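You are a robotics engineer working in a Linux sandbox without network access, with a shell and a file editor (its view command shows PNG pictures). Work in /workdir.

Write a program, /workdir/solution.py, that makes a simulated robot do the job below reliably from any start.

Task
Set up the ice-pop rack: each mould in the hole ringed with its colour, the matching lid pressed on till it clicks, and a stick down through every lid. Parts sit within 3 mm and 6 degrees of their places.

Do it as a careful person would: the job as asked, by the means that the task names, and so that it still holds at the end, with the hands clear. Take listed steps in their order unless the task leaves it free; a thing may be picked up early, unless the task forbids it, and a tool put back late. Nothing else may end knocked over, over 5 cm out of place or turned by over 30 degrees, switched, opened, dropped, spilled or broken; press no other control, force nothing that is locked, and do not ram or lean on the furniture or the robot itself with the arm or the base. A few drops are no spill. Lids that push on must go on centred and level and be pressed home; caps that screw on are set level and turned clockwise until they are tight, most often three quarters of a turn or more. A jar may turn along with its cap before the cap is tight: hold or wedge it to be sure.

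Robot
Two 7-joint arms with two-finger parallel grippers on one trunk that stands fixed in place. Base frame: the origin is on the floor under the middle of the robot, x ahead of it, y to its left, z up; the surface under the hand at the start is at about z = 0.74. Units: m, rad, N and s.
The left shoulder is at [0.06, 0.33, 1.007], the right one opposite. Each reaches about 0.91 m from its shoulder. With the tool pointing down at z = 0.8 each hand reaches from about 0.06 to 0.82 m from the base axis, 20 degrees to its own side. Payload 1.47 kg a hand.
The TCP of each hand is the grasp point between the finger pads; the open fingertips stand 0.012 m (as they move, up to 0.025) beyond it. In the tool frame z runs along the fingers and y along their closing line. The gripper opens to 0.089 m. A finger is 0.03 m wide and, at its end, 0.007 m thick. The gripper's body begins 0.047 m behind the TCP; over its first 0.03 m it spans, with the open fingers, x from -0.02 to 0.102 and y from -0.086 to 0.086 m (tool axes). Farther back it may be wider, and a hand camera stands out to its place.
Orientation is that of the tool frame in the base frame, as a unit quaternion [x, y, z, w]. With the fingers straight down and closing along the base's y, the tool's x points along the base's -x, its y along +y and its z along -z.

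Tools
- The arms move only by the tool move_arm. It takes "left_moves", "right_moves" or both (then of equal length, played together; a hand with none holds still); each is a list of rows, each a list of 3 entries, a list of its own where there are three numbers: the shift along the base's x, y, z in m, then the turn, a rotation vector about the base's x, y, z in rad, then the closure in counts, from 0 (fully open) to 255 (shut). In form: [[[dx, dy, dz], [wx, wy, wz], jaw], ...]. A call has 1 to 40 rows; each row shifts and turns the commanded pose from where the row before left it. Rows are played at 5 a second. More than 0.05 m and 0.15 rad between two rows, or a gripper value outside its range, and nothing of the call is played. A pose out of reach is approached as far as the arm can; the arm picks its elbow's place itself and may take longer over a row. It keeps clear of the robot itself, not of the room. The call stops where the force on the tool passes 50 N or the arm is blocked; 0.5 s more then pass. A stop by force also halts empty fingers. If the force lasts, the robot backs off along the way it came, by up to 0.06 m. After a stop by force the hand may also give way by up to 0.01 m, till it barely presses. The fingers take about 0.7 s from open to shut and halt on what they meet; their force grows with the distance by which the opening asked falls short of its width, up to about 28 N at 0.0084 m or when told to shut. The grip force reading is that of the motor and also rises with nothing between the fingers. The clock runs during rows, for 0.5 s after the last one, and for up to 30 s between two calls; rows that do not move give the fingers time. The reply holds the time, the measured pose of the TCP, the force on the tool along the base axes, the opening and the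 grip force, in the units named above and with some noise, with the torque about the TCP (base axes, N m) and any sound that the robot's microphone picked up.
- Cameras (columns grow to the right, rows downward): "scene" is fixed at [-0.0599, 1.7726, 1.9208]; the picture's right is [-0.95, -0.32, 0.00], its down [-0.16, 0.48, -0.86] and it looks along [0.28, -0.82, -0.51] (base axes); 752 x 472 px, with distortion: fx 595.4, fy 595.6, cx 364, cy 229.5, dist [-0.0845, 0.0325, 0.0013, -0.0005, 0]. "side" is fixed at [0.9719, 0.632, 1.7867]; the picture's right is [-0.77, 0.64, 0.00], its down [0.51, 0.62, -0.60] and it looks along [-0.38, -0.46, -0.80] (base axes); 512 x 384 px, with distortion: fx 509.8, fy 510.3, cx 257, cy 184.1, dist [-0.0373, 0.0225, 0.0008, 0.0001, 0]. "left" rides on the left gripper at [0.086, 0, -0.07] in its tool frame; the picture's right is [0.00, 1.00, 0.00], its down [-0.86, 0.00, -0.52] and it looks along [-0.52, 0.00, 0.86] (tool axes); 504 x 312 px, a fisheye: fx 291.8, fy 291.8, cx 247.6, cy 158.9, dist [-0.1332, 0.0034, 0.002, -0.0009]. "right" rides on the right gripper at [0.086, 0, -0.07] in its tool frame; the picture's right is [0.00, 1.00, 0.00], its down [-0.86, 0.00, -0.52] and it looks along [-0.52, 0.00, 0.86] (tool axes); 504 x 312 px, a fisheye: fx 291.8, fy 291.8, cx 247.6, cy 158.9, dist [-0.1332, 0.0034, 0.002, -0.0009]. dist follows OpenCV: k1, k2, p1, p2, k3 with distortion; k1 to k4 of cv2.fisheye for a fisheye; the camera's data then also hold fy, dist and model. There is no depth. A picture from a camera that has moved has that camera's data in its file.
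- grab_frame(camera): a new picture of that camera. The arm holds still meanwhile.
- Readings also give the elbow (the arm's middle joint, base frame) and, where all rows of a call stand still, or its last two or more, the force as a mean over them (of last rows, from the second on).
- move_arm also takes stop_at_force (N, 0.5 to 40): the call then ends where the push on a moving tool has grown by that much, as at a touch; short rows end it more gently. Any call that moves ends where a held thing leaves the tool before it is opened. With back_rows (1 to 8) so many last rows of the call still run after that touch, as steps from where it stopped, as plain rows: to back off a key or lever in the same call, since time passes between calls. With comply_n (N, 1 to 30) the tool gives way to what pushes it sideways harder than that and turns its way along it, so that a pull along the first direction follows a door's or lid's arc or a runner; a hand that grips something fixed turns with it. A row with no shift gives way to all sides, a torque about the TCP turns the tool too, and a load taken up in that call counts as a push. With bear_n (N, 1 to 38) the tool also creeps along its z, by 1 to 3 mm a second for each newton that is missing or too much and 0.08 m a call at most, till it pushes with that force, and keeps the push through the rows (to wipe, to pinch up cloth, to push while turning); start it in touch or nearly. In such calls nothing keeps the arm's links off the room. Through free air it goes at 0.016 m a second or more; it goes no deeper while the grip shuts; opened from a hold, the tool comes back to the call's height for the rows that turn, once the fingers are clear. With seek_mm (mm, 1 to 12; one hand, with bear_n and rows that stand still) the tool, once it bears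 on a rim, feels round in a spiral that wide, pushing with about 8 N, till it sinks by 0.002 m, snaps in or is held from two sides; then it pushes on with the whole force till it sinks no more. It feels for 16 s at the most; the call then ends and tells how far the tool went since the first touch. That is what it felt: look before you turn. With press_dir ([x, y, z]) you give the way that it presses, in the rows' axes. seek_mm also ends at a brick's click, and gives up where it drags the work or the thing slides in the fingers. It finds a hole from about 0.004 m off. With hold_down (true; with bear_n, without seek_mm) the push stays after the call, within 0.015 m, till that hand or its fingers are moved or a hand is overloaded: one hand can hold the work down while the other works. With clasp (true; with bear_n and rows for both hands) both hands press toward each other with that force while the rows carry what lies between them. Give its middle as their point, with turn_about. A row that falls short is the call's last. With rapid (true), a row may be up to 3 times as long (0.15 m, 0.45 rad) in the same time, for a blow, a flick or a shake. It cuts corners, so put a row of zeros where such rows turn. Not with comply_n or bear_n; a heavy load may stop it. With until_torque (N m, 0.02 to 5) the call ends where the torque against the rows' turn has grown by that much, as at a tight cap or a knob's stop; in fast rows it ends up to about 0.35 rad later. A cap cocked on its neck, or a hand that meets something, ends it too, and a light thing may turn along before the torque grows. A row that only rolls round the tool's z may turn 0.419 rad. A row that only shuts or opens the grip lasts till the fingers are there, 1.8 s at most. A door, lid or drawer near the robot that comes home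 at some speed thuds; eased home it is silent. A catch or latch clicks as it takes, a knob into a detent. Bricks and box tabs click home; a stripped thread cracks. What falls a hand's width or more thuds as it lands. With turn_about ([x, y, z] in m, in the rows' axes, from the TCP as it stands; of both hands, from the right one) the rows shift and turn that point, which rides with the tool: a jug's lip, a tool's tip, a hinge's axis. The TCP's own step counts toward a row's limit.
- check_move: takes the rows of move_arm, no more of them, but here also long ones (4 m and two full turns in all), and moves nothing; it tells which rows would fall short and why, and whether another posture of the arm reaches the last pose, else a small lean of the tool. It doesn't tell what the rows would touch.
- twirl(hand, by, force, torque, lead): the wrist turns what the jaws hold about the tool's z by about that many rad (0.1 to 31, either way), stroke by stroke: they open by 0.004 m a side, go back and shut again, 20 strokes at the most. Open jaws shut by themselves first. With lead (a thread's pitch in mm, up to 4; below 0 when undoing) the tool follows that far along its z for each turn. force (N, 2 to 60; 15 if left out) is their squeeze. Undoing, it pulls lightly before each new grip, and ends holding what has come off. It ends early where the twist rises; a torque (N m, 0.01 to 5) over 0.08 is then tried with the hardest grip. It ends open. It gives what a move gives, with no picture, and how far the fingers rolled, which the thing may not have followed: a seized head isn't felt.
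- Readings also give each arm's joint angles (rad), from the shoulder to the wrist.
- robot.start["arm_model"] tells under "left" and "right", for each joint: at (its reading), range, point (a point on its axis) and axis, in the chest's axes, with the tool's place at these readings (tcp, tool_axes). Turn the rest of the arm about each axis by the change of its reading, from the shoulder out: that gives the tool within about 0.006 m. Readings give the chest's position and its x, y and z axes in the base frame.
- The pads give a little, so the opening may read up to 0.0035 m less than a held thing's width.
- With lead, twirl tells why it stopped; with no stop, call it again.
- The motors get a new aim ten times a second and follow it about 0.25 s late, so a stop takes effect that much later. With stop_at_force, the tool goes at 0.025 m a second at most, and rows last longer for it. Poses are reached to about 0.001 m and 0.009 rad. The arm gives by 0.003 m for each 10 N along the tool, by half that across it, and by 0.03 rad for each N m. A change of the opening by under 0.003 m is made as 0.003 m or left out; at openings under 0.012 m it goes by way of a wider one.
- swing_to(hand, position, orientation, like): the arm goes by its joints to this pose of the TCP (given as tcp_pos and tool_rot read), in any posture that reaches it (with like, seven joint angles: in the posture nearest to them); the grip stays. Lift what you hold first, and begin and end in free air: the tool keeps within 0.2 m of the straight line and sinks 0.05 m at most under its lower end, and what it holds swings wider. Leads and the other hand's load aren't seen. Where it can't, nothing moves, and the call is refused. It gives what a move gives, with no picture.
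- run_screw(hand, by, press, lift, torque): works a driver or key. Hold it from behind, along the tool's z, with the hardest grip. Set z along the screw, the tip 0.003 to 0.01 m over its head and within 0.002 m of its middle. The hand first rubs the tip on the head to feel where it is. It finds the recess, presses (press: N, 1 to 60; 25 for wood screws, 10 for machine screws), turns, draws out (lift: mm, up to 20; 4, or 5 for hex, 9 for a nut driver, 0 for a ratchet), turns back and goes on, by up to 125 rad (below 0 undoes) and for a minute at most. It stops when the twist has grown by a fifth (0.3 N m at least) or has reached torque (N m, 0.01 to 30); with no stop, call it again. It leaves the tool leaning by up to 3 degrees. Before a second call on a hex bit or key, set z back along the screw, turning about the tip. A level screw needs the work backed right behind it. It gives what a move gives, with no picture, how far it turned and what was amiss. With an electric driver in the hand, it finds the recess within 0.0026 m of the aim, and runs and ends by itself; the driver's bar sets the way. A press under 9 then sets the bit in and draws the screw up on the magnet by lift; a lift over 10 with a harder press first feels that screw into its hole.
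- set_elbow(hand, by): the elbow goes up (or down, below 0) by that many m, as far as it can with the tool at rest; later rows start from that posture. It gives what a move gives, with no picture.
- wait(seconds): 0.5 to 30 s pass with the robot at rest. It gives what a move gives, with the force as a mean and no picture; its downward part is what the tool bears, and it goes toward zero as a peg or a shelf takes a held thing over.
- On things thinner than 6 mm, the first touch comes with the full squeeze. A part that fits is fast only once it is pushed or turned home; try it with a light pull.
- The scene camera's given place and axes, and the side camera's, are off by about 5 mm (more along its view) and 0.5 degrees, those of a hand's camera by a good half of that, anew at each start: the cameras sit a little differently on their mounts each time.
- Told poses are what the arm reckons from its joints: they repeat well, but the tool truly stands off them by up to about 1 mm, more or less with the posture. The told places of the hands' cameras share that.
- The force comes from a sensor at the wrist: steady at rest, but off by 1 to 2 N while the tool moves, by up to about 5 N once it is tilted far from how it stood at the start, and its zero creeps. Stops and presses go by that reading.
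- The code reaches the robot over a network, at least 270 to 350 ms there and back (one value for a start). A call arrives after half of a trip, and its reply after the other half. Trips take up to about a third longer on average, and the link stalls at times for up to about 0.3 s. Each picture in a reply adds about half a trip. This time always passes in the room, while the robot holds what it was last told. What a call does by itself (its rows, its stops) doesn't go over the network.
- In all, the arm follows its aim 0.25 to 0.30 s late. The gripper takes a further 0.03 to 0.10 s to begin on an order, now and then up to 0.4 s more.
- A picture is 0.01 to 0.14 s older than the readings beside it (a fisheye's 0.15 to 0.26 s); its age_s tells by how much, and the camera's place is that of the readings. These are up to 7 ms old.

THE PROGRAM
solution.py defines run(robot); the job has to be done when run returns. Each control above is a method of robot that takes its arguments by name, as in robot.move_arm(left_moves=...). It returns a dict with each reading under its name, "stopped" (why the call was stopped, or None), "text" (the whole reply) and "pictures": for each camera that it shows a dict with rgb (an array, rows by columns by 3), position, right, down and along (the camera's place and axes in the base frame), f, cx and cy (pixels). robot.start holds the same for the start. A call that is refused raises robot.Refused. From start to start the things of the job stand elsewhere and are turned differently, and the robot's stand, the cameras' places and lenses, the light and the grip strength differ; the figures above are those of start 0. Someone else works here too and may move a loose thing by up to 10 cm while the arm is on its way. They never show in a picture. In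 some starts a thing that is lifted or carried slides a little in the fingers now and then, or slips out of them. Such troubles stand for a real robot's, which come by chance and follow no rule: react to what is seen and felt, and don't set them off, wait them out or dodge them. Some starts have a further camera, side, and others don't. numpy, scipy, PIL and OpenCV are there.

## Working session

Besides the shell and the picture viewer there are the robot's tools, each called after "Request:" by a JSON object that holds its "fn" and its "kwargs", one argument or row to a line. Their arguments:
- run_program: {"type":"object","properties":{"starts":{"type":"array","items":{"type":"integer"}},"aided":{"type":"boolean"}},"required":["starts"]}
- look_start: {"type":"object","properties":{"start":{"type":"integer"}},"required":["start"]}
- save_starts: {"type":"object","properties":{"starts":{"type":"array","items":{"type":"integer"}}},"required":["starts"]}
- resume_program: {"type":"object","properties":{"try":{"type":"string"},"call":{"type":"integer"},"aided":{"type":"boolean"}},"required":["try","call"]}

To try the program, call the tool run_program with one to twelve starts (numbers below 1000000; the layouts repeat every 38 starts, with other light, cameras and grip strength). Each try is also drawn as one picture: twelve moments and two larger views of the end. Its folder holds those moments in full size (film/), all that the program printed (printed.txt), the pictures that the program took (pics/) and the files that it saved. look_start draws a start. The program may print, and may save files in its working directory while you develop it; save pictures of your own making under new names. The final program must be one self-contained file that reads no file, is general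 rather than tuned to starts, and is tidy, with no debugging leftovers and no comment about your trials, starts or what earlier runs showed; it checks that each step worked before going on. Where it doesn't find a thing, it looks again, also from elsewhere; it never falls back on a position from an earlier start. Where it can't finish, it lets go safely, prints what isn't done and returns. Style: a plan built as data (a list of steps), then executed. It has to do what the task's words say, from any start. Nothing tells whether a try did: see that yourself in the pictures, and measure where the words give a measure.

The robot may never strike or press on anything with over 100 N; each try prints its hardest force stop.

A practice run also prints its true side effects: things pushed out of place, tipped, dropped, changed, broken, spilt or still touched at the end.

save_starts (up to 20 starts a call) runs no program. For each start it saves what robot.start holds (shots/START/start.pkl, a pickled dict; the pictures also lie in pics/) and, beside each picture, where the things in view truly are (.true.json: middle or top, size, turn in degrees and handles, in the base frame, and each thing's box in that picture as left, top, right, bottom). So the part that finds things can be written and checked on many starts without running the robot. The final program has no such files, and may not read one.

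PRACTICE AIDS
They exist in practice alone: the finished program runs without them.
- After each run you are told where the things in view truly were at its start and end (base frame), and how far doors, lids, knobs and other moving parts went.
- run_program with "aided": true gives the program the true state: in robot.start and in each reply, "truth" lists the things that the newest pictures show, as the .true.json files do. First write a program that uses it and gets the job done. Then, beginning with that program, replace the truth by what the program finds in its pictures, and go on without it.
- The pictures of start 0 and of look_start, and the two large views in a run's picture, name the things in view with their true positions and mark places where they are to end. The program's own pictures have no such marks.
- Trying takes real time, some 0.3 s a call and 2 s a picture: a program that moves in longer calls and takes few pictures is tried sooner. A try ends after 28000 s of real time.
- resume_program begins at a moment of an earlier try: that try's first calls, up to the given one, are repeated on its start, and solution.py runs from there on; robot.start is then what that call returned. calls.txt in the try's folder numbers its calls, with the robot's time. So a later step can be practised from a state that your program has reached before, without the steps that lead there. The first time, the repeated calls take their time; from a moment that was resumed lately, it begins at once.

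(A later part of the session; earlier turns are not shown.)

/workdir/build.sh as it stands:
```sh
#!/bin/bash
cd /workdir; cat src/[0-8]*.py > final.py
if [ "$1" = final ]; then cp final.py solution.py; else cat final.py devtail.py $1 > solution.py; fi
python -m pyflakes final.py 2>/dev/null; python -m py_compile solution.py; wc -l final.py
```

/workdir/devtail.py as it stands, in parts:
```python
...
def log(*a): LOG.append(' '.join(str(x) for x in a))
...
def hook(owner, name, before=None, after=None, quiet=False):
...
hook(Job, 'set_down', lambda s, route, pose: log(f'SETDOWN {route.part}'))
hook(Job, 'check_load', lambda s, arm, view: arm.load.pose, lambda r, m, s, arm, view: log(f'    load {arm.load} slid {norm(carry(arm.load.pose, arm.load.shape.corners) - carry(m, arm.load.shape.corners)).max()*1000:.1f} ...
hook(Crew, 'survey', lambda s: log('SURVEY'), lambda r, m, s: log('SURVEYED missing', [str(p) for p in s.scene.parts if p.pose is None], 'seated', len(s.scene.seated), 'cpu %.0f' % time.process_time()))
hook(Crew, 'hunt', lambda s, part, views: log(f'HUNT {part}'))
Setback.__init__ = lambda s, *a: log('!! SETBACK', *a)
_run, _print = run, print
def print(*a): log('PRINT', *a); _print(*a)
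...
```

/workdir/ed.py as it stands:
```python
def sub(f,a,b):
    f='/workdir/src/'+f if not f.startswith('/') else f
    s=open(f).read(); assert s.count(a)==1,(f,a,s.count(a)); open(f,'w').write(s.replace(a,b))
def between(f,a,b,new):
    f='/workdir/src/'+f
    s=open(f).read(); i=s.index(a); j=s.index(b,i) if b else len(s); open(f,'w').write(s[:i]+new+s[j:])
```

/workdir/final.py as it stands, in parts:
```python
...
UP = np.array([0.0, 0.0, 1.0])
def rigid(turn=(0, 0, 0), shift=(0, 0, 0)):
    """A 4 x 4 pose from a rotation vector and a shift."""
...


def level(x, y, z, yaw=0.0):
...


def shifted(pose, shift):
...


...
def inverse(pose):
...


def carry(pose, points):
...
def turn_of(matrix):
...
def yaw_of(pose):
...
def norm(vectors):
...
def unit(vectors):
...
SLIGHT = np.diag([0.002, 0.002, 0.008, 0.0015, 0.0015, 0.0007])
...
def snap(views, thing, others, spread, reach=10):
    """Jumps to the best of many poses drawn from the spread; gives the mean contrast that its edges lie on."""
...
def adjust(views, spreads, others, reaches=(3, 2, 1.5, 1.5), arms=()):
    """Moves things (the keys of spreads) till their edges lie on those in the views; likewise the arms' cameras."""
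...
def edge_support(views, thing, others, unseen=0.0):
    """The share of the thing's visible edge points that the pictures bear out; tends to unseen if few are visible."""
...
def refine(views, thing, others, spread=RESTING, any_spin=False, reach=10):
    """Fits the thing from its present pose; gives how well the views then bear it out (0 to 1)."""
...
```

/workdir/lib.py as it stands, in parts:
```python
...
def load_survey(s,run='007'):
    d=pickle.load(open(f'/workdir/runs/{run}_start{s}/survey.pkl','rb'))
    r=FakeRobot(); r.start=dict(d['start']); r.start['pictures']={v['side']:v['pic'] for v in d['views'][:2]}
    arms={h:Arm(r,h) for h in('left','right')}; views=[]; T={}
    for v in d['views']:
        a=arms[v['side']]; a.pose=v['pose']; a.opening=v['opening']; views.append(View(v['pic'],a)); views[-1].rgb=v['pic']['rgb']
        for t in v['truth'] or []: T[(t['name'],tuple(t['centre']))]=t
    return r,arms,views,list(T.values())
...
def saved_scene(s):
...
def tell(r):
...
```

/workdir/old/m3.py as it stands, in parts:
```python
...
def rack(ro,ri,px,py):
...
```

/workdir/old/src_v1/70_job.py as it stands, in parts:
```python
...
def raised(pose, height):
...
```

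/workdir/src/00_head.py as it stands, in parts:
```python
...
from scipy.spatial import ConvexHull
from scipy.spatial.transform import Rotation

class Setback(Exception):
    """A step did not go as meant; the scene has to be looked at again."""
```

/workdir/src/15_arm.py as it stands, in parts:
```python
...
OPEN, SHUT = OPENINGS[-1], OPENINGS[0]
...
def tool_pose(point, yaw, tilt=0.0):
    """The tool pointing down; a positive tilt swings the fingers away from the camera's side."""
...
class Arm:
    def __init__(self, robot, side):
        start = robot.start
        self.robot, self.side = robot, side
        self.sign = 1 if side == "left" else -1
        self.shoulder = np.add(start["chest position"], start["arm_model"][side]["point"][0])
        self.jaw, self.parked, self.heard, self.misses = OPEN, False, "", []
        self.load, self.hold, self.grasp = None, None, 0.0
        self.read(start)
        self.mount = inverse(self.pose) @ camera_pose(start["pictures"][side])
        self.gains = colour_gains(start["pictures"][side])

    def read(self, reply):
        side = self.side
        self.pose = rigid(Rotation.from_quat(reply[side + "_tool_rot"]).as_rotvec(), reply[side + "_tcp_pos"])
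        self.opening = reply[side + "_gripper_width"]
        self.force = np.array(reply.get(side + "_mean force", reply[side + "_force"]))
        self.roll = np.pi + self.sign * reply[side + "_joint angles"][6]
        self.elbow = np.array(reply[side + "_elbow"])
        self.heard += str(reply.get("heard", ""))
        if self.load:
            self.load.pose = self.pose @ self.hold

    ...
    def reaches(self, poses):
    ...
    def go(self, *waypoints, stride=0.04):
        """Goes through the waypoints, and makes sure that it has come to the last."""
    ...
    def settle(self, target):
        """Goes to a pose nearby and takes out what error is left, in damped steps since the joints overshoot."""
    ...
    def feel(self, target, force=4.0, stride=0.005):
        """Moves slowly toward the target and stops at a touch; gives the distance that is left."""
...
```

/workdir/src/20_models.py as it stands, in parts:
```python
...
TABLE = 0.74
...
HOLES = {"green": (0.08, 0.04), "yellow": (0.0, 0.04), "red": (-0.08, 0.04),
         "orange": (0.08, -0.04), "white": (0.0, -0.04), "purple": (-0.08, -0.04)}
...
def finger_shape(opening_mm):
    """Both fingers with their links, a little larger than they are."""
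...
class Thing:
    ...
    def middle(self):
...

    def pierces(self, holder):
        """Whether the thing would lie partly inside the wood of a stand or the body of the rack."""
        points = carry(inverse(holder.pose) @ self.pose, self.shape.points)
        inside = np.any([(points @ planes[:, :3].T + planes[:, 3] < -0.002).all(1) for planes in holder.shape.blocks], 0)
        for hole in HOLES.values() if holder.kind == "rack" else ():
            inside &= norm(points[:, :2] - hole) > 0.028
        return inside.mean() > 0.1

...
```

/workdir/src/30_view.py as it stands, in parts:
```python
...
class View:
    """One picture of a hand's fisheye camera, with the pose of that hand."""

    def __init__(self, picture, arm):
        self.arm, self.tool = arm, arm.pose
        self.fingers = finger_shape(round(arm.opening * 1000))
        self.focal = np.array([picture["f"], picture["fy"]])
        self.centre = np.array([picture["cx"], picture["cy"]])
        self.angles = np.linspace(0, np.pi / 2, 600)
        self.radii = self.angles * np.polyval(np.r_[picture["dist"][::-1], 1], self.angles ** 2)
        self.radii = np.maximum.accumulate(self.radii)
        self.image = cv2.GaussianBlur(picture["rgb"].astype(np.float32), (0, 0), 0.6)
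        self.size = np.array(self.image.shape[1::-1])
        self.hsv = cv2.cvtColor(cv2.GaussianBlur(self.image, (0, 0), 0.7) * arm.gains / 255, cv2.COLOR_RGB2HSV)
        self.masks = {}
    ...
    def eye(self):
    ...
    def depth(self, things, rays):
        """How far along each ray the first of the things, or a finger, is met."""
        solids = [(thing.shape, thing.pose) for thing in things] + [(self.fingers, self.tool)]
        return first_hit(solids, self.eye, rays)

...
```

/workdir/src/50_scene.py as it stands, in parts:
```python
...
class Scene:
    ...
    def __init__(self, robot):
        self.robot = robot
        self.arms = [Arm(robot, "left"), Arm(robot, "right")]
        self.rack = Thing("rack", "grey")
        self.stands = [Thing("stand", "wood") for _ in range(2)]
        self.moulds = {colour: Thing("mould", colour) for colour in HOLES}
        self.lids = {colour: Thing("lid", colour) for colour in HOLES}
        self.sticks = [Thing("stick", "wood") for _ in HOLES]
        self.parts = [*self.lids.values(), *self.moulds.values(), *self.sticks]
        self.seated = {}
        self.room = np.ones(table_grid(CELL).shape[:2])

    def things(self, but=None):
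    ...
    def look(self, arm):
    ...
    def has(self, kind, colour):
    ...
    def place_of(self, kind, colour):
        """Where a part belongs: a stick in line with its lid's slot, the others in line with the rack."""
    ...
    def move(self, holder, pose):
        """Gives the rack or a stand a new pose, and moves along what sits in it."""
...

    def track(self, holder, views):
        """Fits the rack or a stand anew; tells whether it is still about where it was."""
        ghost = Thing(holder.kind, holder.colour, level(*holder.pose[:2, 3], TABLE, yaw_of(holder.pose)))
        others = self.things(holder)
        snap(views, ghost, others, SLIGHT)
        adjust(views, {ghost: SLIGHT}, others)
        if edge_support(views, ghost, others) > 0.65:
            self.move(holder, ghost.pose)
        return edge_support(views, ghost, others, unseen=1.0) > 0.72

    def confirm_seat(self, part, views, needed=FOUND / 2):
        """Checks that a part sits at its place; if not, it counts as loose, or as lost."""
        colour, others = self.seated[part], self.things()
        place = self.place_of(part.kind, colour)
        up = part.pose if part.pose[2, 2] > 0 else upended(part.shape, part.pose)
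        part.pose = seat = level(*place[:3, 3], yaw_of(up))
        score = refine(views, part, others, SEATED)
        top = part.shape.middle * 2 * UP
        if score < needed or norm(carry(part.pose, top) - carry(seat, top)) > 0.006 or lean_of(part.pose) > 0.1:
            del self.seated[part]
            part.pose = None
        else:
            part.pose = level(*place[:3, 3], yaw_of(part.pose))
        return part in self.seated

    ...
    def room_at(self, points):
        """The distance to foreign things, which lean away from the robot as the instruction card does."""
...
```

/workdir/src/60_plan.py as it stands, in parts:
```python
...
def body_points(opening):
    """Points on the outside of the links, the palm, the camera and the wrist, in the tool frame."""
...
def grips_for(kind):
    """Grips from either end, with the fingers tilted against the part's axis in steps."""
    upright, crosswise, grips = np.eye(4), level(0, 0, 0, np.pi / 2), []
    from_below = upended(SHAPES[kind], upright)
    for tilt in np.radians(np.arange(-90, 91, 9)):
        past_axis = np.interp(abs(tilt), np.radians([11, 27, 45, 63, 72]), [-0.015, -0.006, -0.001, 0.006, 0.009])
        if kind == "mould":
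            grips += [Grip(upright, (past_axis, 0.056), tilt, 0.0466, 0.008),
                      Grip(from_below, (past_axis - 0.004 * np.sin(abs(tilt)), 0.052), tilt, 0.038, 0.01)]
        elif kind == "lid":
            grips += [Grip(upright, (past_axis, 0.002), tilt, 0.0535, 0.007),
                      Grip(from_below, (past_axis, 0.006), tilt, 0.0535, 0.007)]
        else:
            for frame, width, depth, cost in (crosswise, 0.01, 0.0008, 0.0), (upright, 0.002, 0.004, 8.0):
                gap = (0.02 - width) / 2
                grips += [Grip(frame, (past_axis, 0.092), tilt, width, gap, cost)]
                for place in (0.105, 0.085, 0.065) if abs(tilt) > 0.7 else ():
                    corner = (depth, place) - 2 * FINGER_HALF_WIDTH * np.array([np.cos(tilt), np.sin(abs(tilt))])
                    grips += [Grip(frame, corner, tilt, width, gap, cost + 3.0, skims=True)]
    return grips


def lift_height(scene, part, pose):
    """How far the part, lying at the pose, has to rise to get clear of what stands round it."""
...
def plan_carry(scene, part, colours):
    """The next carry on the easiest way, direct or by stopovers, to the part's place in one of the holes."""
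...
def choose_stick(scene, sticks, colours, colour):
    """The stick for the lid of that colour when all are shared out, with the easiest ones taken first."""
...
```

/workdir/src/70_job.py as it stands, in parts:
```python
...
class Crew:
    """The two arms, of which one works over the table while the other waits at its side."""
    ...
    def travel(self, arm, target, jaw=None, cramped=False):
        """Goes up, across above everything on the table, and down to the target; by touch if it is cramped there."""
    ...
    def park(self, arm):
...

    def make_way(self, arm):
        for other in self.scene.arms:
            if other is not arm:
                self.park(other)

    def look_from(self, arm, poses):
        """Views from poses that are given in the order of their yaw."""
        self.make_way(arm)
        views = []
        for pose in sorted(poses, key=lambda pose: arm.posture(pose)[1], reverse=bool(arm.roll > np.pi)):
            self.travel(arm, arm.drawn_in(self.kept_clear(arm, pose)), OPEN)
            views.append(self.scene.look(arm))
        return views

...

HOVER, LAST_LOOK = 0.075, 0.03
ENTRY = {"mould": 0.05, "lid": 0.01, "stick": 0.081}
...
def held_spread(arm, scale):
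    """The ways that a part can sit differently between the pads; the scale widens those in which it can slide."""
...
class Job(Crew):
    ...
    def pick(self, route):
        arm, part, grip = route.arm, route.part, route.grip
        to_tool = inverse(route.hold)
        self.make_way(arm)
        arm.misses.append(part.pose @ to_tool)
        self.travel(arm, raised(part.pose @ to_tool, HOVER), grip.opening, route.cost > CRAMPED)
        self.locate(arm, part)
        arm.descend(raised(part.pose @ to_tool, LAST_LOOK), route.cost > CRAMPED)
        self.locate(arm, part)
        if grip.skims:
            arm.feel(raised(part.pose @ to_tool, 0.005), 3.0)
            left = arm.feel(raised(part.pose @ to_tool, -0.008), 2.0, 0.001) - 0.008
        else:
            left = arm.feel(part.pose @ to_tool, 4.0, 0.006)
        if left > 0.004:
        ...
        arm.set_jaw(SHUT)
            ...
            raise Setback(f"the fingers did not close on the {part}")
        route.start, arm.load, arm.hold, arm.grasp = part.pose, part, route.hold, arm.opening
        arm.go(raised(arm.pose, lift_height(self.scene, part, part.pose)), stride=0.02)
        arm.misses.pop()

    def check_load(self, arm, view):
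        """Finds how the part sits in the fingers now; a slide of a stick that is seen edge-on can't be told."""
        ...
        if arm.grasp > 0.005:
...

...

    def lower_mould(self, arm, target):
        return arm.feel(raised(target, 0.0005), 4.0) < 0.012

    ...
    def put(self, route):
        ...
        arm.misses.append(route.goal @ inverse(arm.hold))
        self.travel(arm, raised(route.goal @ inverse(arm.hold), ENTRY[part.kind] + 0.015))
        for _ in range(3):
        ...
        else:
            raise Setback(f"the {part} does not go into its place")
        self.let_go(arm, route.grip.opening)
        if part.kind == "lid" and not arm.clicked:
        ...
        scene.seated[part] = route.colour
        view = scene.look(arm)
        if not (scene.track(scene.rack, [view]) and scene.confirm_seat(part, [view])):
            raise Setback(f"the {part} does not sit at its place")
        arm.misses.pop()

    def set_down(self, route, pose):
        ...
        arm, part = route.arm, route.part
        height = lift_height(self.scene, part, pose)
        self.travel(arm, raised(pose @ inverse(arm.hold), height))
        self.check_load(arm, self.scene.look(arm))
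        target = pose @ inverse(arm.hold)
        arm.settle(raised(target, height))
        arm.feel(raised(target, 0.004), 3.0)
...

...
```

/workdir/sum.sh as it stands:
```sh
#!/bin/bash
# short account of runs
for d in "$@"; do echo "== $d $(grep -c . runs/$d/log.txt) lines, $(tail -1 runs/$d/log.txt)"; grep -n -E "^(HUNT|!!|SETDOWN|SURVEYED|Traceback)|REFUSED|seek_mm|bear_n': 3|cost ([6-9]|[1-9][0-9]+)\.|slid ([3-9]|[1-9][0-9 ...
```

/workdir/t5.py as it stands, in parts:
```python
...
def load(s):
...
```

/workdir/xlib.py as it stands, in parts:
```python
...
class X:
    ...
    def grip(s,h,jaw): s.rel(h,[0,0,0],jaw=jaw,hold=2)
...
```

```bash
cd /workdir && python - <<'EOF'
from ed import *
sub('30_view.py',"""    \"\"\"One picture of a hand's fisheye camera, with the pose of that hand.\"\"\"

    def __init__(self, picture, arm):
        self.arm, self.tool = arm, arm.pose
        self.fingers = finger_shape(round(arm.opening * 1000))
""","""    \"\"\"One picture of a hand's fisheye camera, with the poses of both hands.\"\"\"

    def __init__(self, picture, arm):
        self.arm, self.tool = arm, arm.pose
        self.fingers, self.other_hand = arm.fingers, (arm.other.fingers, arm.other.pose)
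""")
sub('30_view.py',"[(self.fingers, self.tool)]","[(self.fingers, self.tool), self.other_hand]")
sub('15_arm.py',"        self.opening = reply[side + \"_gripper_width\"]\n","        self.opening = reply[side + \"_gripper_width\"]\n        self.fingers = finger_shape(round(self.opening * 1000))\n")
sub('15_arm.py',"        self.force = np.array(reply.get(side + \"_mean force\", reply[side + \"_force\"]))\n","")
sub('15_arm.py',"self.robot, self.side = robot, side\n","self.robot, self.side, self.other = robot, side, None\n")
sub('50_scene.py',"""        self.arms = [Arm(robot, "left"), Arm(robot, "right")]
""","""        self.arms = left, right = Arm(robot, "left"), Arm(robot, "right")
        left.other, right.other = right, left
""")
between('50_scene.py',"    def track(","    def confirm_seat",'''    def refitted(self, holder, views):
        """A copy of the rack or a stand, where the views show it."""
        ghost = Thing(holder.kind, holder.colour, level(*holder.pose[:2, 3], TABLE, yaw_of(holder.pose)))
        snap(views, ghost, self.things(holder), SLIGHT)
        adjust(views, {ghost: SLIGHT}, self.things(holder))
        return ghost

    def track(self, holder, views):
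        """Fits the rack or a stand anew; tells whether it is still about where it was."""
        ghost, others = self.refitted(holder, views), self.things(holder)
        if edge_support(views, ghost, others) > 0.65:
            self.move(holder, ghost.pose)
        return edge_support(views, ghost, others, unseen=1.0) > 0.72

    def rack_views(self, arm):
        """The hand's view of the rack, and that of the other hand if it watches, brought in line by the rack."""
        views = [self.look(arm)]
        if not self.track(self.rack, views):
            raise Setback("the rack is not where it was")
        if not arm.other.parked:
            view = self.look(arm.other)
            view.tool = self.rack.pose @ inverse(self.refitted(self.rack, [view]).pose) @ view.tool
            views.append(view)
        return views

''')
between('70_job.py',"    def make_way","    def look_from",'''    def post_watch(self, arm):
        """Brings the other hand to where it sees the held part from the side, as squarely as it can."""
        other, places = arm.other, []
        for azimuth in np.radians(np.arange(30, 151, 15)) * other.sign:
            side = np.array([np.cos(azimuth), np.sin(azimuth), 0.0])
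            pose = tool_pose(arm.load.middle + 0.21 * side + 0.14 * UP, azimuth + np.pi, 0.35)
            hands = carry(pose, body_points(OPEN)), carry(arm.pose, body_points(arm.opening))
            if other.reaches(pose) and self.scene.room_at(hands[0]).min() > 0.03 and cdist(*hands).min() > 0.07:
                places.append((abs(side @ arm.pose[:3, 1]) + 0.4 * abs(side[1]), pose))
        if places:
            with contextlib.suppress(Setback):
                self.travel(other, max(places, key=lambda place: place[0])[1], OPEN)

''')
s=open('src/70_job.py').read().replace("self.make_way(arm)","self.park(arm.other)"); open('src/70_job.py','w').write(s)
sub('00_head.py',"from scipy.spatial.transform","from scipy.spatial.distance import cdist\nfrom scipy.spatial.transform")
sub('70_job.py',"""        route.start, arm.load, arm.hold, arm.grasp = part.pose, part, route.hold, arm.opening
""","""        astray = np.eye(4) if grip.skims else inverse(arm.pose) @ part.pose @ to_tool
        arm.hold = rigid(turn_of(astray) * (0, 1, 0), astray[:3, 3] * (1, 0, 1)) @ route.hold
        route.start, arm.load, arm.grasp = part.pose, part, arm.opening
""")
between('70_job.py',"    def check_load","    def lower_mould",'''    def check_load(self, arm, views):
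        """Finds how the part sits in the fingers now; a stick's slide only shows from the side."""
        part, others, expected = arm.load, self.scene.things(), arm.load.pose
        if part.kind != "stick" or len(views) > 1:
            refine(views[-1:], part, others, held_spread(arm, 10), reach=24)
            refine(views[-1:], part, others, held_spread(arm, 4))
        if part.apart(expected) < 0.003:
            part.pose = expected
            adjust(views, {part: held_spread(arm, 1)}, others)
        arm.hold = inverse(arm.pose) @ part.pose

    def aim(self, arm, in_rack):
        """Brings the held part just above its place, going by pictures of both; gives the tool's pose at that place."""
        part = arm.load
        for _ in range(4):
            before = part.pose
            self.check_load(arm, self.scene.rack_views(arm))
            target = self.scene.rack.pose @ in_rack @ inverse(arm.hold)
            arm.go(raised(target, ENTRY[part.kind] + AIM_HEIGHT), stride=0.015)
            if part.apart(before) < 0.003:
                break
        return target

''')
sub('70_job.py',"""        return arm.feel(raised(target, 0.0005), 4.0) < 0.012""","""        arm.settle(raised(target, ENTRY["mould"] + 0.005))
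        return arm.feel(raised(target, 0.0005), 4.0) < 0.012""")
sub('70_job.py',"HOVER, LAST_LOOK = 0.075, 0.03","HOVER, LAST_LOOK, AIM_HEIGHT = 0.075, 0.03, 0.013")
between('70_job.py',"        self.travel(arm, raised(route.goal @ inverse(arm.hold), ENTRY","        else:\n            raise Setback(f\"the {part} does not go into",'''        self.travel(arm, raised(route.goal @ inverse(arm.hold), ENTRY[part.kind] + AIM_HEIGHT))
        if part.kind == "stick":
            self.post_watch(arm)
        for _ in range(3):
            target = self.aim(arm, in_rack)
            if lower(arm, target):
                break
            arm.go(raised(target, ENTRY[part.kind] + AIM_HEIGHT), stride=0.025)
''')
sub('70_job.py',"""        view = scene.look(arm)
        if not (scene.track(scene.rack, [view]) and scene.confirm_seat(part, [view])):
""","""        if not scene.confirm_seat(part, scene.rack_views(arm)):
""")
sub('70_job.py',"""        height = lift_height(self.scene, part, pose)
        self.travel(arm, raised(pose @ inverse(arm.hold), height))
        self.check_load(arm, self.scene.look(arm))
""","""        height = lift_height(self.scene, part, pose)
        self.park(arm.other)
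        self.travel(arm, raised(pose @ inverse(arm.hold), height))
        self.check_load(arm, [self.scene.look(arm)])
""")
sub('20_models.py',"    def pierces(",'''    def apart(self, pose):
        """How far its corners are at most from where they would be at the pose."""
        return norm(carry(self.pose, self.shape.corners) - carry(pose, self.shape.corners)).max()

    def pierces(''')
sub('60_plan.py',"(crosswise, 0.01, 0.0008, 0.0), (upright, 0.002, 0.004, 8.0)","(upright, 0.002, 0.004, 0.0), (crosswise, 0.01, 0.0008, 1.0)")
s=open('devtail.py').read()
s=s.replace("lambda s, arm, view: arm.load.pose, lambda r, m, s, arm, view:","lambda s, arm, views: arm.load.pose, lambda r, m, s, arm, views:")
s=s.replace("Setback.__init__ = lambda s, *a: log('!! SETBACK', *a)","""SETBACKS, MAX_SETBACKS = [0], 4
def _setback(s, *a):
    log('!! SETBACK', *a); SETBACKS[0] += 1
    if SETBACKS[0] > MAX_SETBACKS: raise RuntimeError('dev: too many setbacks')
Setback.__init__ = _setback""")
s=s.replace("hook(Crew, 'hunt'","hook(Crew, 'post_watch', lambda s, arm: log('WATCH'))\nhook(Crew, 'hunt'")
open('devtail.py','w').write(s)
s=open('lib.py').read()
s=s.replace("arms={h:Arm(r,h) for h in('left','right')}; views=[]","arms={h:Arm(r,h) for h in('left','right')}; arms['left'].other=arms['right']; arms['right'].other=arms['left']; views=[]")
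s=s.replace("a.opening=v['opening'];","a.opening=v['opening']; a.fingers=finger_shape(round(a.opening*1000)); a.other.pose=level(0,0,5);")
open('lib.py','w').write(s)
EOF
grep -n "\.force" src/*.py; ./build.sh
cat > t13.py <<'EOF'
from lib import *
for s in 5,7,9,12,15,17,25,28,30,31,33,36:
    sc=saved_scene(s); out=[]
    crew=Crew.__new__(Crew); crew.scene=sc
    for k in 'mould','lid':
        for c in HOLES:
            p=(sc.moulds if k=='mould' else sc.lids)[c]; p.pose=sc.place_of(k,c); sc.seated[p]=c
    for c in HOLES:
        open_=[o for o in HOLES if not sc.has('stick',o)]
        part=choose_stick(sc,[k for k in sc.sticks if k not in sc.seated],open_,c)
        r=plan_carry(sc,part,[c]); arm=r.arm; arm.load=part; part.pose=raised(r.goal,.094); arm.pose=part.pose@inverse(r.hold); arm.opening=.002
        got=[]; crew.travel=lambda a,p,j: got.append(p); crew.post_watch(arm)
        out.append(tell(r)+(' %.2f'%abs(unit((got[0][:3,3]-part.middle)*(1,1,0))@arm.pose[:3,1]) if got else ' NONE'))
        part.pose=r.goal; sc.seated[part]=c; arm.load=None
    print(s,sc.rack.middle[:2],'%.0f'%np.degrees(yaw_of(sc.rack.pose)),' | '.join(out))
EOF
python t13.py
```

```text
1665 final.py
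5 [ 0.62 -0.06] -94 r+0>+0:0 0.56 | r-0>+0:0 0.56 | l-9>-9:0 0.44 | r+0>+0:0 0.33 | l+0>-0:0 0.65 | l+0>-0:0 0.44
7 [ 0.46 -0.13] -14 l-0>+0:0 1.00 | l-0>+0:0 1.00 | r+0>+0:0 1.00 | r+0>+0:0 1.00 | r+0>+0:0 1.00 | l-9>-9:0 1.00
9 [0.46 0.01] -26 l+1>+0:0 0.98 | l+1>+0:0 0.98 | l+1>+0:0 0.98 | r+0>+0:0 0.98 | r+0>+0:0 0.98 | r+0>+0:0 0.98
12 [ 0.52 -0.04] -89 l+0>-0:0 0.72 | l+0>-0:0 0.52 | r-0>+0:0 0.52 | l+0>-0:0 0.72 | r-0>+0:0 0.52 | r+0>+0:0 0.72
15 [ 0.62 -0.14] -87 r-0>+0:0 0.21 | r-0>+0:0 0.46 | l-18>-18:1 0.74 | r-0>+0:0 0.21 | l-9>-9:0 0.74 | l-0>-0:0 0.74
17 [0.56 0.  ] 166 l+0>-0:0 1.00 | r+0>-0:0 1.00 | r+0>-0:0 1.00 | l+0>-0:0 1.00 | r+0>-0:0 1.00 | l+0>-0:0 1.00
25 [0.41 0.09] 112 l+0>-0:0 0.99 | l+0>-0:0 0.99 | l+0>-0:0 0.79 | r+0>+0:0 0.92 | r+0>+0:0 0.92 | r+0>+0:0 0.92
28 [0.67 0.03] -118 r+0>+0:0 0.85 | r-18>-18:1 0.96 | r-36>-36:2 0.96 | l+0>-0:0 0.69 | l-0>+0:0 0.48 | l+0>+0:0 0.48
30 [ 0.66 -0.15] -79 r+0>+0:0 0.08 | r+0>-0:0 0.33 | r+0>-0:0 0.33 | l-36>-36:2 0.94 | l-18>-18:1 0.82 | l-9>-9:0 0.82
31 [ 0.48 -0.17] -7 l+0>-0:0 0.99 | l+0>-0:0 0.99 | l+0>-0:0 0.99 | r-0>-0:0 0.99 | r-0>-0:0 0.99 | r-0>-0:0 0.99
33 [ 0.49 -0.12] -178 r+0>+0:0 1.00 | r+0>+0:0 1.00 | r-0>+0:0 1.00 | l-0>+0:0 1.00 | l-0>+0:0 1.00 | l-0>+0:0 1.00
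36 [0.62 0.07] -90 r+0>+0:0 0.50 | l+0>-0:0 0.50 | l-0>-0:0 0.50 | r+0>+0:0 0.50 | r+0>+0:0 0.71 | l+0>-0:0 0.26
```

```bash
cd /workdir && python - <<'EOF'
from ed import *
between('70_job.py',"        for azimuth in np.radians(np.arange(30, 151","        if places:",'''        for azimuth, askance in itertools.product(np.radians(np.arange(30, 181, 15)) * other.sign, (0, -0.6, 0.6)):
            side = np.array([np.cos(azimuth), np.sin(azimuth), 0.0])
            pose = tool_pose((0, 0, 0), azimuth + np.pi + askance, 0.5)
            pose = shifted(pose, arm.load.middle + 0.31 * side + 0.17 * UP - carry(pose, other.mount[:3, 3]))
            hands = carry(pose, body_points(OPEN)), carry(arm.pose, body_points(arm.opening))
            if other.reaches(pose) and self.scene.room_at(hands[0]).min() > 0.03 and cdist(*hands).min() > 0.07:
                places.append((abs(side @ arm.pose[:3, 1]) + 0.4 * abs(side[1]) - 0.1 * abs(askance), pose))
''')
EOF
./build.sh; sed -i 's/(got\[0\]\[:3,3\]-part.middle)/((got[0]@arm.other.mount)[:3,3]-part.middle)/' t13.py; python t13.py
```

```text
1666 final.py
5 [ 0.62 -0.06] -94 r+0>+0:0 0.98 | r-0>+0:0 0.98 | l-9>-9:0 1.00 | r+0>+0:0 0.98 | l+0>-0:0 1.00 | l+0>-0:0 0.94
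7 [ 0.46 -0.13] -14 l-0>+0:0 1.00 | l-0>+0:0 1.00 | r+0>+0:0 1.00 | r+0>+0:0 1.00 | r+0>+0:0 1.00 | l-9>-9:0 1.00
9 [0.46 0.01] -26 l+1>+0:0 0.98 | l+1>+0:0 0.98 | l+1>+0:0 0.98 | r+0>+0:0 0.98 | r+0>+0:0 0.98 | r+0>+0:0 0.98
12 [ 0.52 -0.04] -89 l+0>-0:0 0.88 | l+0>-0:0 0.88 | r-0>+0:0 0.96 | l+0>-0:0 0.72 | r-0>+0:0 0.96 | r+0>+0:0 0.96
15 [ 0.62 -0.14] -87 r-0>+0:0 0.95 | r-0>+0:0 0.95 | l-18>-18:1 0.89 | r-0>+0:0 0.95 | l-9>-9:0 0.89 | l-0>-0:0 0.89
17 [0.56 0.  ] 166 l+0>-0:0 1.00 | r+0>-0:0 1.00 | r+0>-0:0 0.97 | l+0>-0:0 1.00 | r+0>-0:0 1.00 | l+0>-0:0 1.00
25 [0.41 0.09] 112 l+0>-0:0 0.99 | l+0>-0:0 0.99 | l+0>-0:0 0.99 | r+0>+0:0 0.92 | r+0>+0:0 0.92 | r+0>+0:0 0.92
28 [0.67 0.03] -118 r+0>+0:0 0.85 | r-18>-18:1 0.96 | r-36>-36:2 0.96 | l+0>-0:0 0.69 | l-0>+0:0 0.69 | l+0>+0:0 0.88
30 [ 0.66 -0.15] -79 r+0>+0:0 0.90 | r+0>-0:0 0.90 | r+0>-0:0 0.90 | l-36>-36:2 0.94 | l-18>-18:1 0.82 | l-9>-9:0 0.82
31 [ 0.48 -0.17] -7 l+0>-0:0 0.99 | l+0>-0:0 0.99 | l+0>-0:0 0.99 | r-0>-0:0 0.99 | r-0>-0:0 0.99 | r-0>-0:0 0.99
33 [ 0.49 -0.12] -178 r+0>+0:0 1.00 | r+0>+0:0 1.00 | r-0>+0:0 1.00 | l-0>+0:0 1.00 | l-0>+0:0 1.00 | l-0>+0:0 1.00
36 [0.62 0.07] -90 r+0>+0:0 0.97 | l+0>-0:0 0.97 | l-0>-0:0 0.97 | r+0>+0:0 0.97 | r+0>+0:0 0.97 | l+0>-0:0 0.97
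```

Request:
{"fn": "run_program", "kwargs": {
  "starts": [1,2],
  "aided": true
}}

```text
start 1: the program ran to its end; ended at 945 s after 411 calls; force stops 0; side effects: none; picture: runs/013_start1/film.png
truly, at the start (base frame, m): ice-pop rack middle [0.477, -0.033, 0.77], turned 88.0 degrees; red ice-pop mould middle [0.786, -0.406, 0.777], turned 149.0 degrees; lolly stick middle [0.672, 0.273, 0.807], turned -90.0 degrees; yellow ice-pop mould middle [0.463, 0.164, 0.777], turned -28.0 degrees; lolly stick middle [0.672, 0.239, 0.807], turned -90.0 degrees; green ice-pop mould middle [0.391, -0.426, 0.777], turned -10.0 degrees; lolly stick middle [0.672, 0.205, 0.807], turned -90.0 degrees; purple ice-pop mould middle [0.709, 0.087, 0.777], turned 73.0 degrees; lolly stick middle [0.672, -0.263, 0.807], turned -90.0 degrees; white ice-pop mould middle [0.58, -0.275, 0.777], turned -161.0 degrees; lolly stick middle [0.672, -0.297, 0.807], turned -90.0 degrees; orange ice-pop mould middle [0.75, 0.277, 0.777], turned -4.0 degrees; lolly stick middle [0.672, -0.331, 0.807], turned -90.0 degrees; red slotted lid middle [0.474, 0.269, 0.749], turned 138.0 degrees; yellow slotted lid middle [0.478, -0.242, 0.749], turned 162.0 degrees; green slotted lid middle [0.499, -0.38, 0.749], turned 83.0 degrees
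truly, at the end (base frame, m): ice-pop rack middle [0.477, -0.033, 0.77], turned 88.0 degrees; red ice-pop mould middle [0.428, -0.111, 0.787], turned -164.0 degrees; lolly stick middle [0.508, -0.114, 0.81], turned -93.0 degrees; yellow ice-pop mould middle [0.431, -0.032, 0.787], turned -48.0 degrees; green ice-pop mould middle [0.435, 0.049, 0.787], turned 49.0 degrees; lolly stick middle [0.432, -0.032, 0.81], turned -91.0 degrees; purple ice-pop mould middle [0.508, -0.114, 0.787], turned 41.0 degrees; lolly stick middle [0.435, 0.049, 0.81], turned -91.0 degrees; white ice-pop mould middle [0.51, -0.035, 0.787], turned -159.0 degrees; orange ice-pop mould middle [0.514, 0.046, 0.787], turned -31.0 degrees; red slotted lid middle [0.428, -0.111, 0.825], turned 88.0 degrees; yellow slotted lid middle [0.431, -0.032, 0.825], turned -91.0 degrees; green slotted lid middle [0.435, 0.049, 0.825], turned 89.0 degrees; purple slotted lid middle [0.508, -0.114, 0.825], turned 87.0 degrees; white slotted lid middle [0.51, -0.035, 0.825], turned 89.0 degrees; orange slotted lid middle [0.514, 0.046, 0.825], turned 88.0 degrees

start 2: the program ran to its end; ended at 1525 s after 578 calls; force stops 0; side effects: ip stick is still touched; picture: runs/013_start2/film.png
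truly, at the start (base frame, m): ice-pop rack middle [0.435, -0.07, 0.77], turned -106.0 degrees; red ice-pop mould middle [0.73, -0.314, 0.777], turned 34.0 degrees; lolly stick middle [0.672, 0.273, 0.807], turned -90.0 degrees; yellow ice-pop mould middle [0.647, 0.121, 0.777], turned 118.0 degrees; lolly stick middle [0.672, 0.239, 0.807], turned -90.0 degrees; green ice-pop mould middle [0.624, -0.29, 0.777], turned -113.0 degrees; lolly stick middle [0.672, 0.205, 0.807], turned -90.0 degrees; purple ice-pop mould middle [0.578, 0.243, 0.777], turned -38.0 degrees; lolly stick middle [0.672, -0.263, 0.807], turned -90.0 degrees; white ice-pop mould middle [0.403, -0.281, 0.777], turned 48.0 degrees; lolly stick middle [0.672, -0.297, 0.807], turned -90.0 degrees; orange ice-pop mould middle [0.584, 0.364, 0.777], turned 98.0 degrees; lolly stick middle [0.672, -0.331, 0.807], turned -90.0 degrees; red slotted lid middle [0.353, 0.181, 0.749], turned 30.0 degrees; yellow slotted lid middle [0.404, -0.483, 0.749], turned 72.0 degrees; green slotted lid middle [0.706, -0.163, 0.749], turned -98.0 degrees
truly, at the end (base frame, m): ice-pop rack middle [0.435, -0.07, 0.77], turned -106.0 degrees; red ice-pop mould middle [0.502, -0.005, 0.787], turned 103.0 degrees; lolly stick middle [0.672, 0.273, 0.807], turned -90.0 degrees; yellow ice-pop mould middle [0.48, -0.083, 0.787], turned 109.0 degrees; lolly stick middle [0.672, 0.239, 0.807], turned -90.0 degrees; green ice-pop mould middle [0.458, -0.158, 0.787], turned -74.0 degrees; lolly stick middle [0.457, -0.161, 0.809], turned -105.0 degrees; purple ice-pop mould middle [0.424, 0.016, 0.787], turned 24.0 degrees; lolly stick middle [0.675, -0.181, 0.75], turned 93.0 degrees; white ice-pop mould middle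 [0.403, -0.06, 0.787], turned 70.0 degrees; lolly stick middle [0.457, -0.163, 0.906], turned 75.0 degrees; orange ice-pop mould middle [0.381, -0.137, 0.787], turned 27.0 degrees; lolly stick middle [0.672, -0.331, 0.807], turned -90.0 degrees; red slotted lid middle [0.502, -0.005, 0.825], turned 77.0 degrees; yellow slotted lid middle [0.48, -0.083, 0.825], turned 77.0 degrees; green slotted lid middle [0.458, -0.158, 0.825], turned -104.0 degrees
red mould: the red mould is not where it was; looking again
purple mould: the purple mould slipped out of the fingers; looking again
green stick: the wood stick does not sit at its place; looking again
green stick: the wood stick does not go into its place; looking again
File "solution.py", line 1553, in put
    raise Setback(f"the {part} does not go into its place")
          ~~~~~~~^^^^^^^^^^^^^^^^^^^^^^^^^^^^^^^^^^^^^^^^^^
  File "solution.py", line 1736, in _setback
    if SETBACKS[0] > MAX_SETBACKS: raise RuntimeError('dev: too many setbacks')
                                   ^^^^^^^^^^^^^^^^^^^^^^^^^^^^^^^^^^^^^^^^^^^^
RuntimeError: dev: too many setbacks
```

```bash
cd /workdir; ./sum.sh 013_start1 013_start2; grep -E "load wood|refine wood" runs/013_start1/log.txt | cut -c1-150 | head -44
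```

```text
== 013_start1 646 lines, cpu 77.852638917
50:SURVEYED missing [] seated 0 cpu 60
476:    load wood stick slid 3.3 [430.4 -30.9 901.4] yaw 88.5 lean 1.5 | err [-0.6  0.1 -1.6] yaw -0.5 truetilt 1
569:    load wood stick slid 3.5 [513.1 -36.8 902.2] yaw 88.9 lean 1.5 | err [ 1.1 -0.8 -1.8] yaw -0.1 truetilt 2
643:SURVEYED missing [] seated 18 cpu 78
== 013_start2 931 lines, cpu 307.462114696
50:SURVEYED missing [] seated 0 cpu 59
118:!! SETBACK the red mould is not where it was
155:HUNT red mould
163:SURVEYED missing [] seated 2 cpu 79
260:!! SETBACK the purple mould slipped out of the fingers
295:HUNT orange lid
302:HUNT purple mould
309:SURVEYED missing [] seated 5 cpu 128
322:SETDOWN purple mould
355:    load purple mould slid 4.7 [424.5  15.7 846. ] yaw -15.8 lean 1.8 | err [-1.5 -0.3 -1. ] yaw -39.8 truetilt 2
386:  #228 t615.3 move r n8 {'bear_n': 10, 'seek_mm': 4} p[ 459.8 -158.5  840.1] F[-7.4, -0.1, 10.0] w53.7 q7 -17 el1.29   ['the right tool went since
420:  #252 t665.4 move r n8 {'bear_n': 10, 'seek_mm': 4} p[478.7 -84.  842.5] F[0.0, 0.8, 1.4] w53.7 q7 -9 el1.28 STOP stopped in row 8 (right hand): 
449:    load red lid slid 7.4 [501.5  -5.8 854.3] yaw -105.7 lean 1.2 | err [0.5 0.2 0.3] yaw 0.3 truetilt 0
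455:  #277 t725.3 move r n8 {'bear_n': 10, 'seek_mm': 4} p[498.8  -6.7 835.9] F[6.3, 4.4, 6.6] w53.7 q7 -10 el1.25   ['the right tool went since the f
594:!! SETBACK the wood stick does not sit at its place
632:HUNT wood stick
659:HUNT wood stick
682:SURVEYED missing ['wood stick'] seated 12 cpu 201
708:    load wood stick slid 5.7 [ 455.5 -163.1  902.6] yaw -105.1 lean 3.4 | err [  0.5  -1.1 -15.4] yaw -1.1 truetilt 3
716:    load wood stick slid 8.6 [ 456.7 -156.5  897.6] yaw -105.0 lean 2.0 | err [ -2.3   1.5 -27.4] yaw -1.0 truetilt 1
727:    load wood stick slid 12.8 [ 455.8 -159.5  916.4] yaw -105.4 lean 2.5 | err [ -4.2   1.5 -14.6] yaw -1.4 truetilt 1
739:    load wood stick slid 13.8 [ 456.5 -158.1  890.7] yaw -105.5 lean 2.2 | err [ -4.5   3.9 -27.3] yaw -1.5 truetilt 1
746:!! SETBACK the wood stick does not go into its place
748:SETDOWN wood stick
795:HUNT wood stick
    refine wood stick 0.71 (e 0.78) [434.   49.1 905.6] yaw -91.8 lean 1.4 moved [0.2 1.1 1. ] | err [1.  0.1 0.6] yaw -0.8 truetilt 1
    refine wood stick 0.71 (e 0.78) [434.   49.1 905.5] yaw -91.8 lean 1.4 moved [ 0.  -0.  -0.1] | err [1.  0.1 0.5] yaw -0.8 truetilt 1
    load wood stick slid 0.7 [434.2  48.4 904.6] yaw -91.9 lean 0.5 | err [ 1.2 -0.6 -0.4] yaw -0.9 truetilt 1
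    refine wood stick 0.21 (e 0.75) [435.5  48.2 810.2] yaw -87.8 lean 1.8 moved [0.7 0.  0.1] | err [ 0.5 -0.8  0.2] yaw 3.2 truetilt 1
    refine wood stick 0.58 (e 0.73) [430.4 -31.  901.4] yaw 88.6 lean 1.5 moved [-0.5  0.9 -2. ] | err [-0.6  0.  -1.6] yaw -0.4 truetilt 1
    refine wood stick 0.58 (e 0.73) [430.4 -30.9 901.4] yaw 88.5 lean 1.5 moved [ 0.   0.1 -0.1] | err [-0.6  0.1 -1.6] yaw -0.5 truetilt 1
    load wood stick slid 3.3 [430.4 -30.9 901.4] yaw 88.5 lean 1.5 | err [-0.6  0.1 -1.6] yaw -0.5 truetilt 1
    refine wood stick 0.42 (e 0.77) [431.1 -31.3 810.9] yaw 89.7 lean 0.7 moved [ 1.  -0.   0.4] | err [-0.9  0.7  0.9] yaw 0.7 truetilt 0
    refine wood stick 0.62 (e 0.77) [ 426.7 -110.6  903.3] yaw 87.7 lean 1.0 moved [ 0.   0.8 -1.4] | err [-0.3 -0.6 -0.7] yaw -0.3 truetilt 1
    refine wood stick 0.62 (e 0.77) [ 426.9 -110.8  902.8] yaw 87.8 lean 1.1 moved [ 0.2 -0.1 -0.5] | err [-0.1 -0.8 -1.2] yaw -0.2 truetilt 1
    load wood stick slid 0.7 [ 426.4 -110.9  904.7] yaw 87.6 lean 0.1 | err [-0.6 -0.9  0.7] yaw -0.4 truetilt 1
    refine wood stick 0.17 (e 0.67) [ 428.1 -110.   808.9] yaw 85.5 lean 1.1 moved [ 0.6  1.1 -0.8] | err [ 0.1  1.  -1.1] yaw -0.5 truetilt 1
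    refine wood stick 0.69 (e 0.75) [512.9  46.6 904.4] yaw -91.9 lean 1.4 moved [-0.5  1.1  0. ] | err [-0.1 -0.4 -0.6] yaw 0.1 truetilt 1
    refine wood stick 0.69 (e 0.75) [512.9  46.6 904.4] yaw -91.9 lean 1.4 moved [ 0. -0.  0.] | err [-0.1 -0.4 -0.6] yaw 0.1 truetilt 1
    load wood stick slid 0.6 [513.8  45.9 904.3] yaw -92.2 lean 0.5 | err [ 0.8 -1.1 -0.7] yaw -0.2 truetilt 1
    refine wood stick 0.60 (e 0.77) [514.  45. 810.] yaw -88.6 lean 1.8 moved [-0.7 -0.1 -0.1] | err [ 0. -1.  0.] yaw 3.4 truetilt 1
    refine wood stick 0.68 (e 0.73) [512.7 -36.7 902.3] yaw 89.1 lean 1.4 moved [ 1.  -1.4 -1.8] | err [ 0.7 -0.7 -1.7] yaw 0.1 truetilt 2
    refine wood stick 0.68 (e 0.73) [513.1 -36.8 902.2] yaw 88.9 lean 1.5 moved [ 0.3 -0.2 -0.1] | err [ 1.1 -0.8 -1.8] yaw -0.1 truetilt 2
    load wood stick slid 3.5 [513.1 -36.8 902.2] yaw 88.9 lean 1.5 | err [ 1.1 -0.8 -1.8] yaw -0.1 truetilt 2
    refine wood stick 0.68 (e 0.76) [510.4 -35.1 810.7] yaw 89.2 lean 0.5 moved [-1.3 -0.2  0.4] | err [ 0.4 -0.1  0.7] yaw 0.2 truetilt 0
    refine wood stick 0.75 (e 0.82) [ 508.2 -114.2  903.1] yaw 86.9 lean 0.8 moved [-0.4  0.3 -1.4] | err [-0.8 -0.2  0.1] yaw -0.1 truetilt 1
    refine wood stick 0.75 (e 0.82) [ 508.1 -114.2  903.2] yaw 86.9 lean 0.8 moved [-0.1  0.   0.1] | err [-0.9 -0.2  0.2] yaw -0.1 truetilt 1
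    load wood stick slid 0.6 [ 508.1 -114.4  904.4] yaw 86.8 lean 0.3 | err [-0.9 -0.4  1.4] yaw -0.2 truetilt 1
    refine wood stick 0.28 (e 0.80) [ 506.8 -114.8  810. ] yaw 86.5 lean 2.4 moved [-0.3  0.3 -0.1] | err [-1.2 -0.8  0. ] yaw -0.5 truetilt 1
    refine wood stick 0.43 (e 0.73) [431.4 -32.1 810.5] yaw 89.5 lean 1.2 moved [0.2 0.1 0.5] | err [-0.6 -0.1  0.5] yaw 0.5 truetilt 1
    refine wood stick 0.24 (e 0.83) [ 427.7 -111.3  808.9] yaw 83.7 lean 1.1 moved [-0.4  0.9 -1.5] | err [-0.3 -0.3 -1.1] yaw -2.3 truetilt 1
    refine wood stick 0.32 (e 0.79) [ 507.8 -114.1  808.9] yaw 84.9 lean 1.1 moved [-0.2  1.2 -1.6] | err [-0.2 -0.1 -1.1] yaw -2.1 truetilt 1
    refine wood stick 0.25 (e 0.83) [435.2  48.7 810.2] yaw -89.2 lean 1.3 moved [0.8 1.  0.6] | err [ 0.2 -0.3  0.2] yaw 1.8 truetilt 1
    refine wood stick 0.36 (e 0.81) [513.7  45.2 810.2] yaw -89.7 lean 1.5 moved [-0.6  0.7  0.5] | err [-0.3 -0.8  0.2] yaw 2.3 truetilt 1
    refine wood stick 0.58 (e 0.73) [510.7 -35.8 809.7] yaw 88.5 lean 0.5 moved [-0.4 -0.4 -0.4] | err [ 0.7 -0.8 -0.3] yaw -0.5 truetilt 0
```

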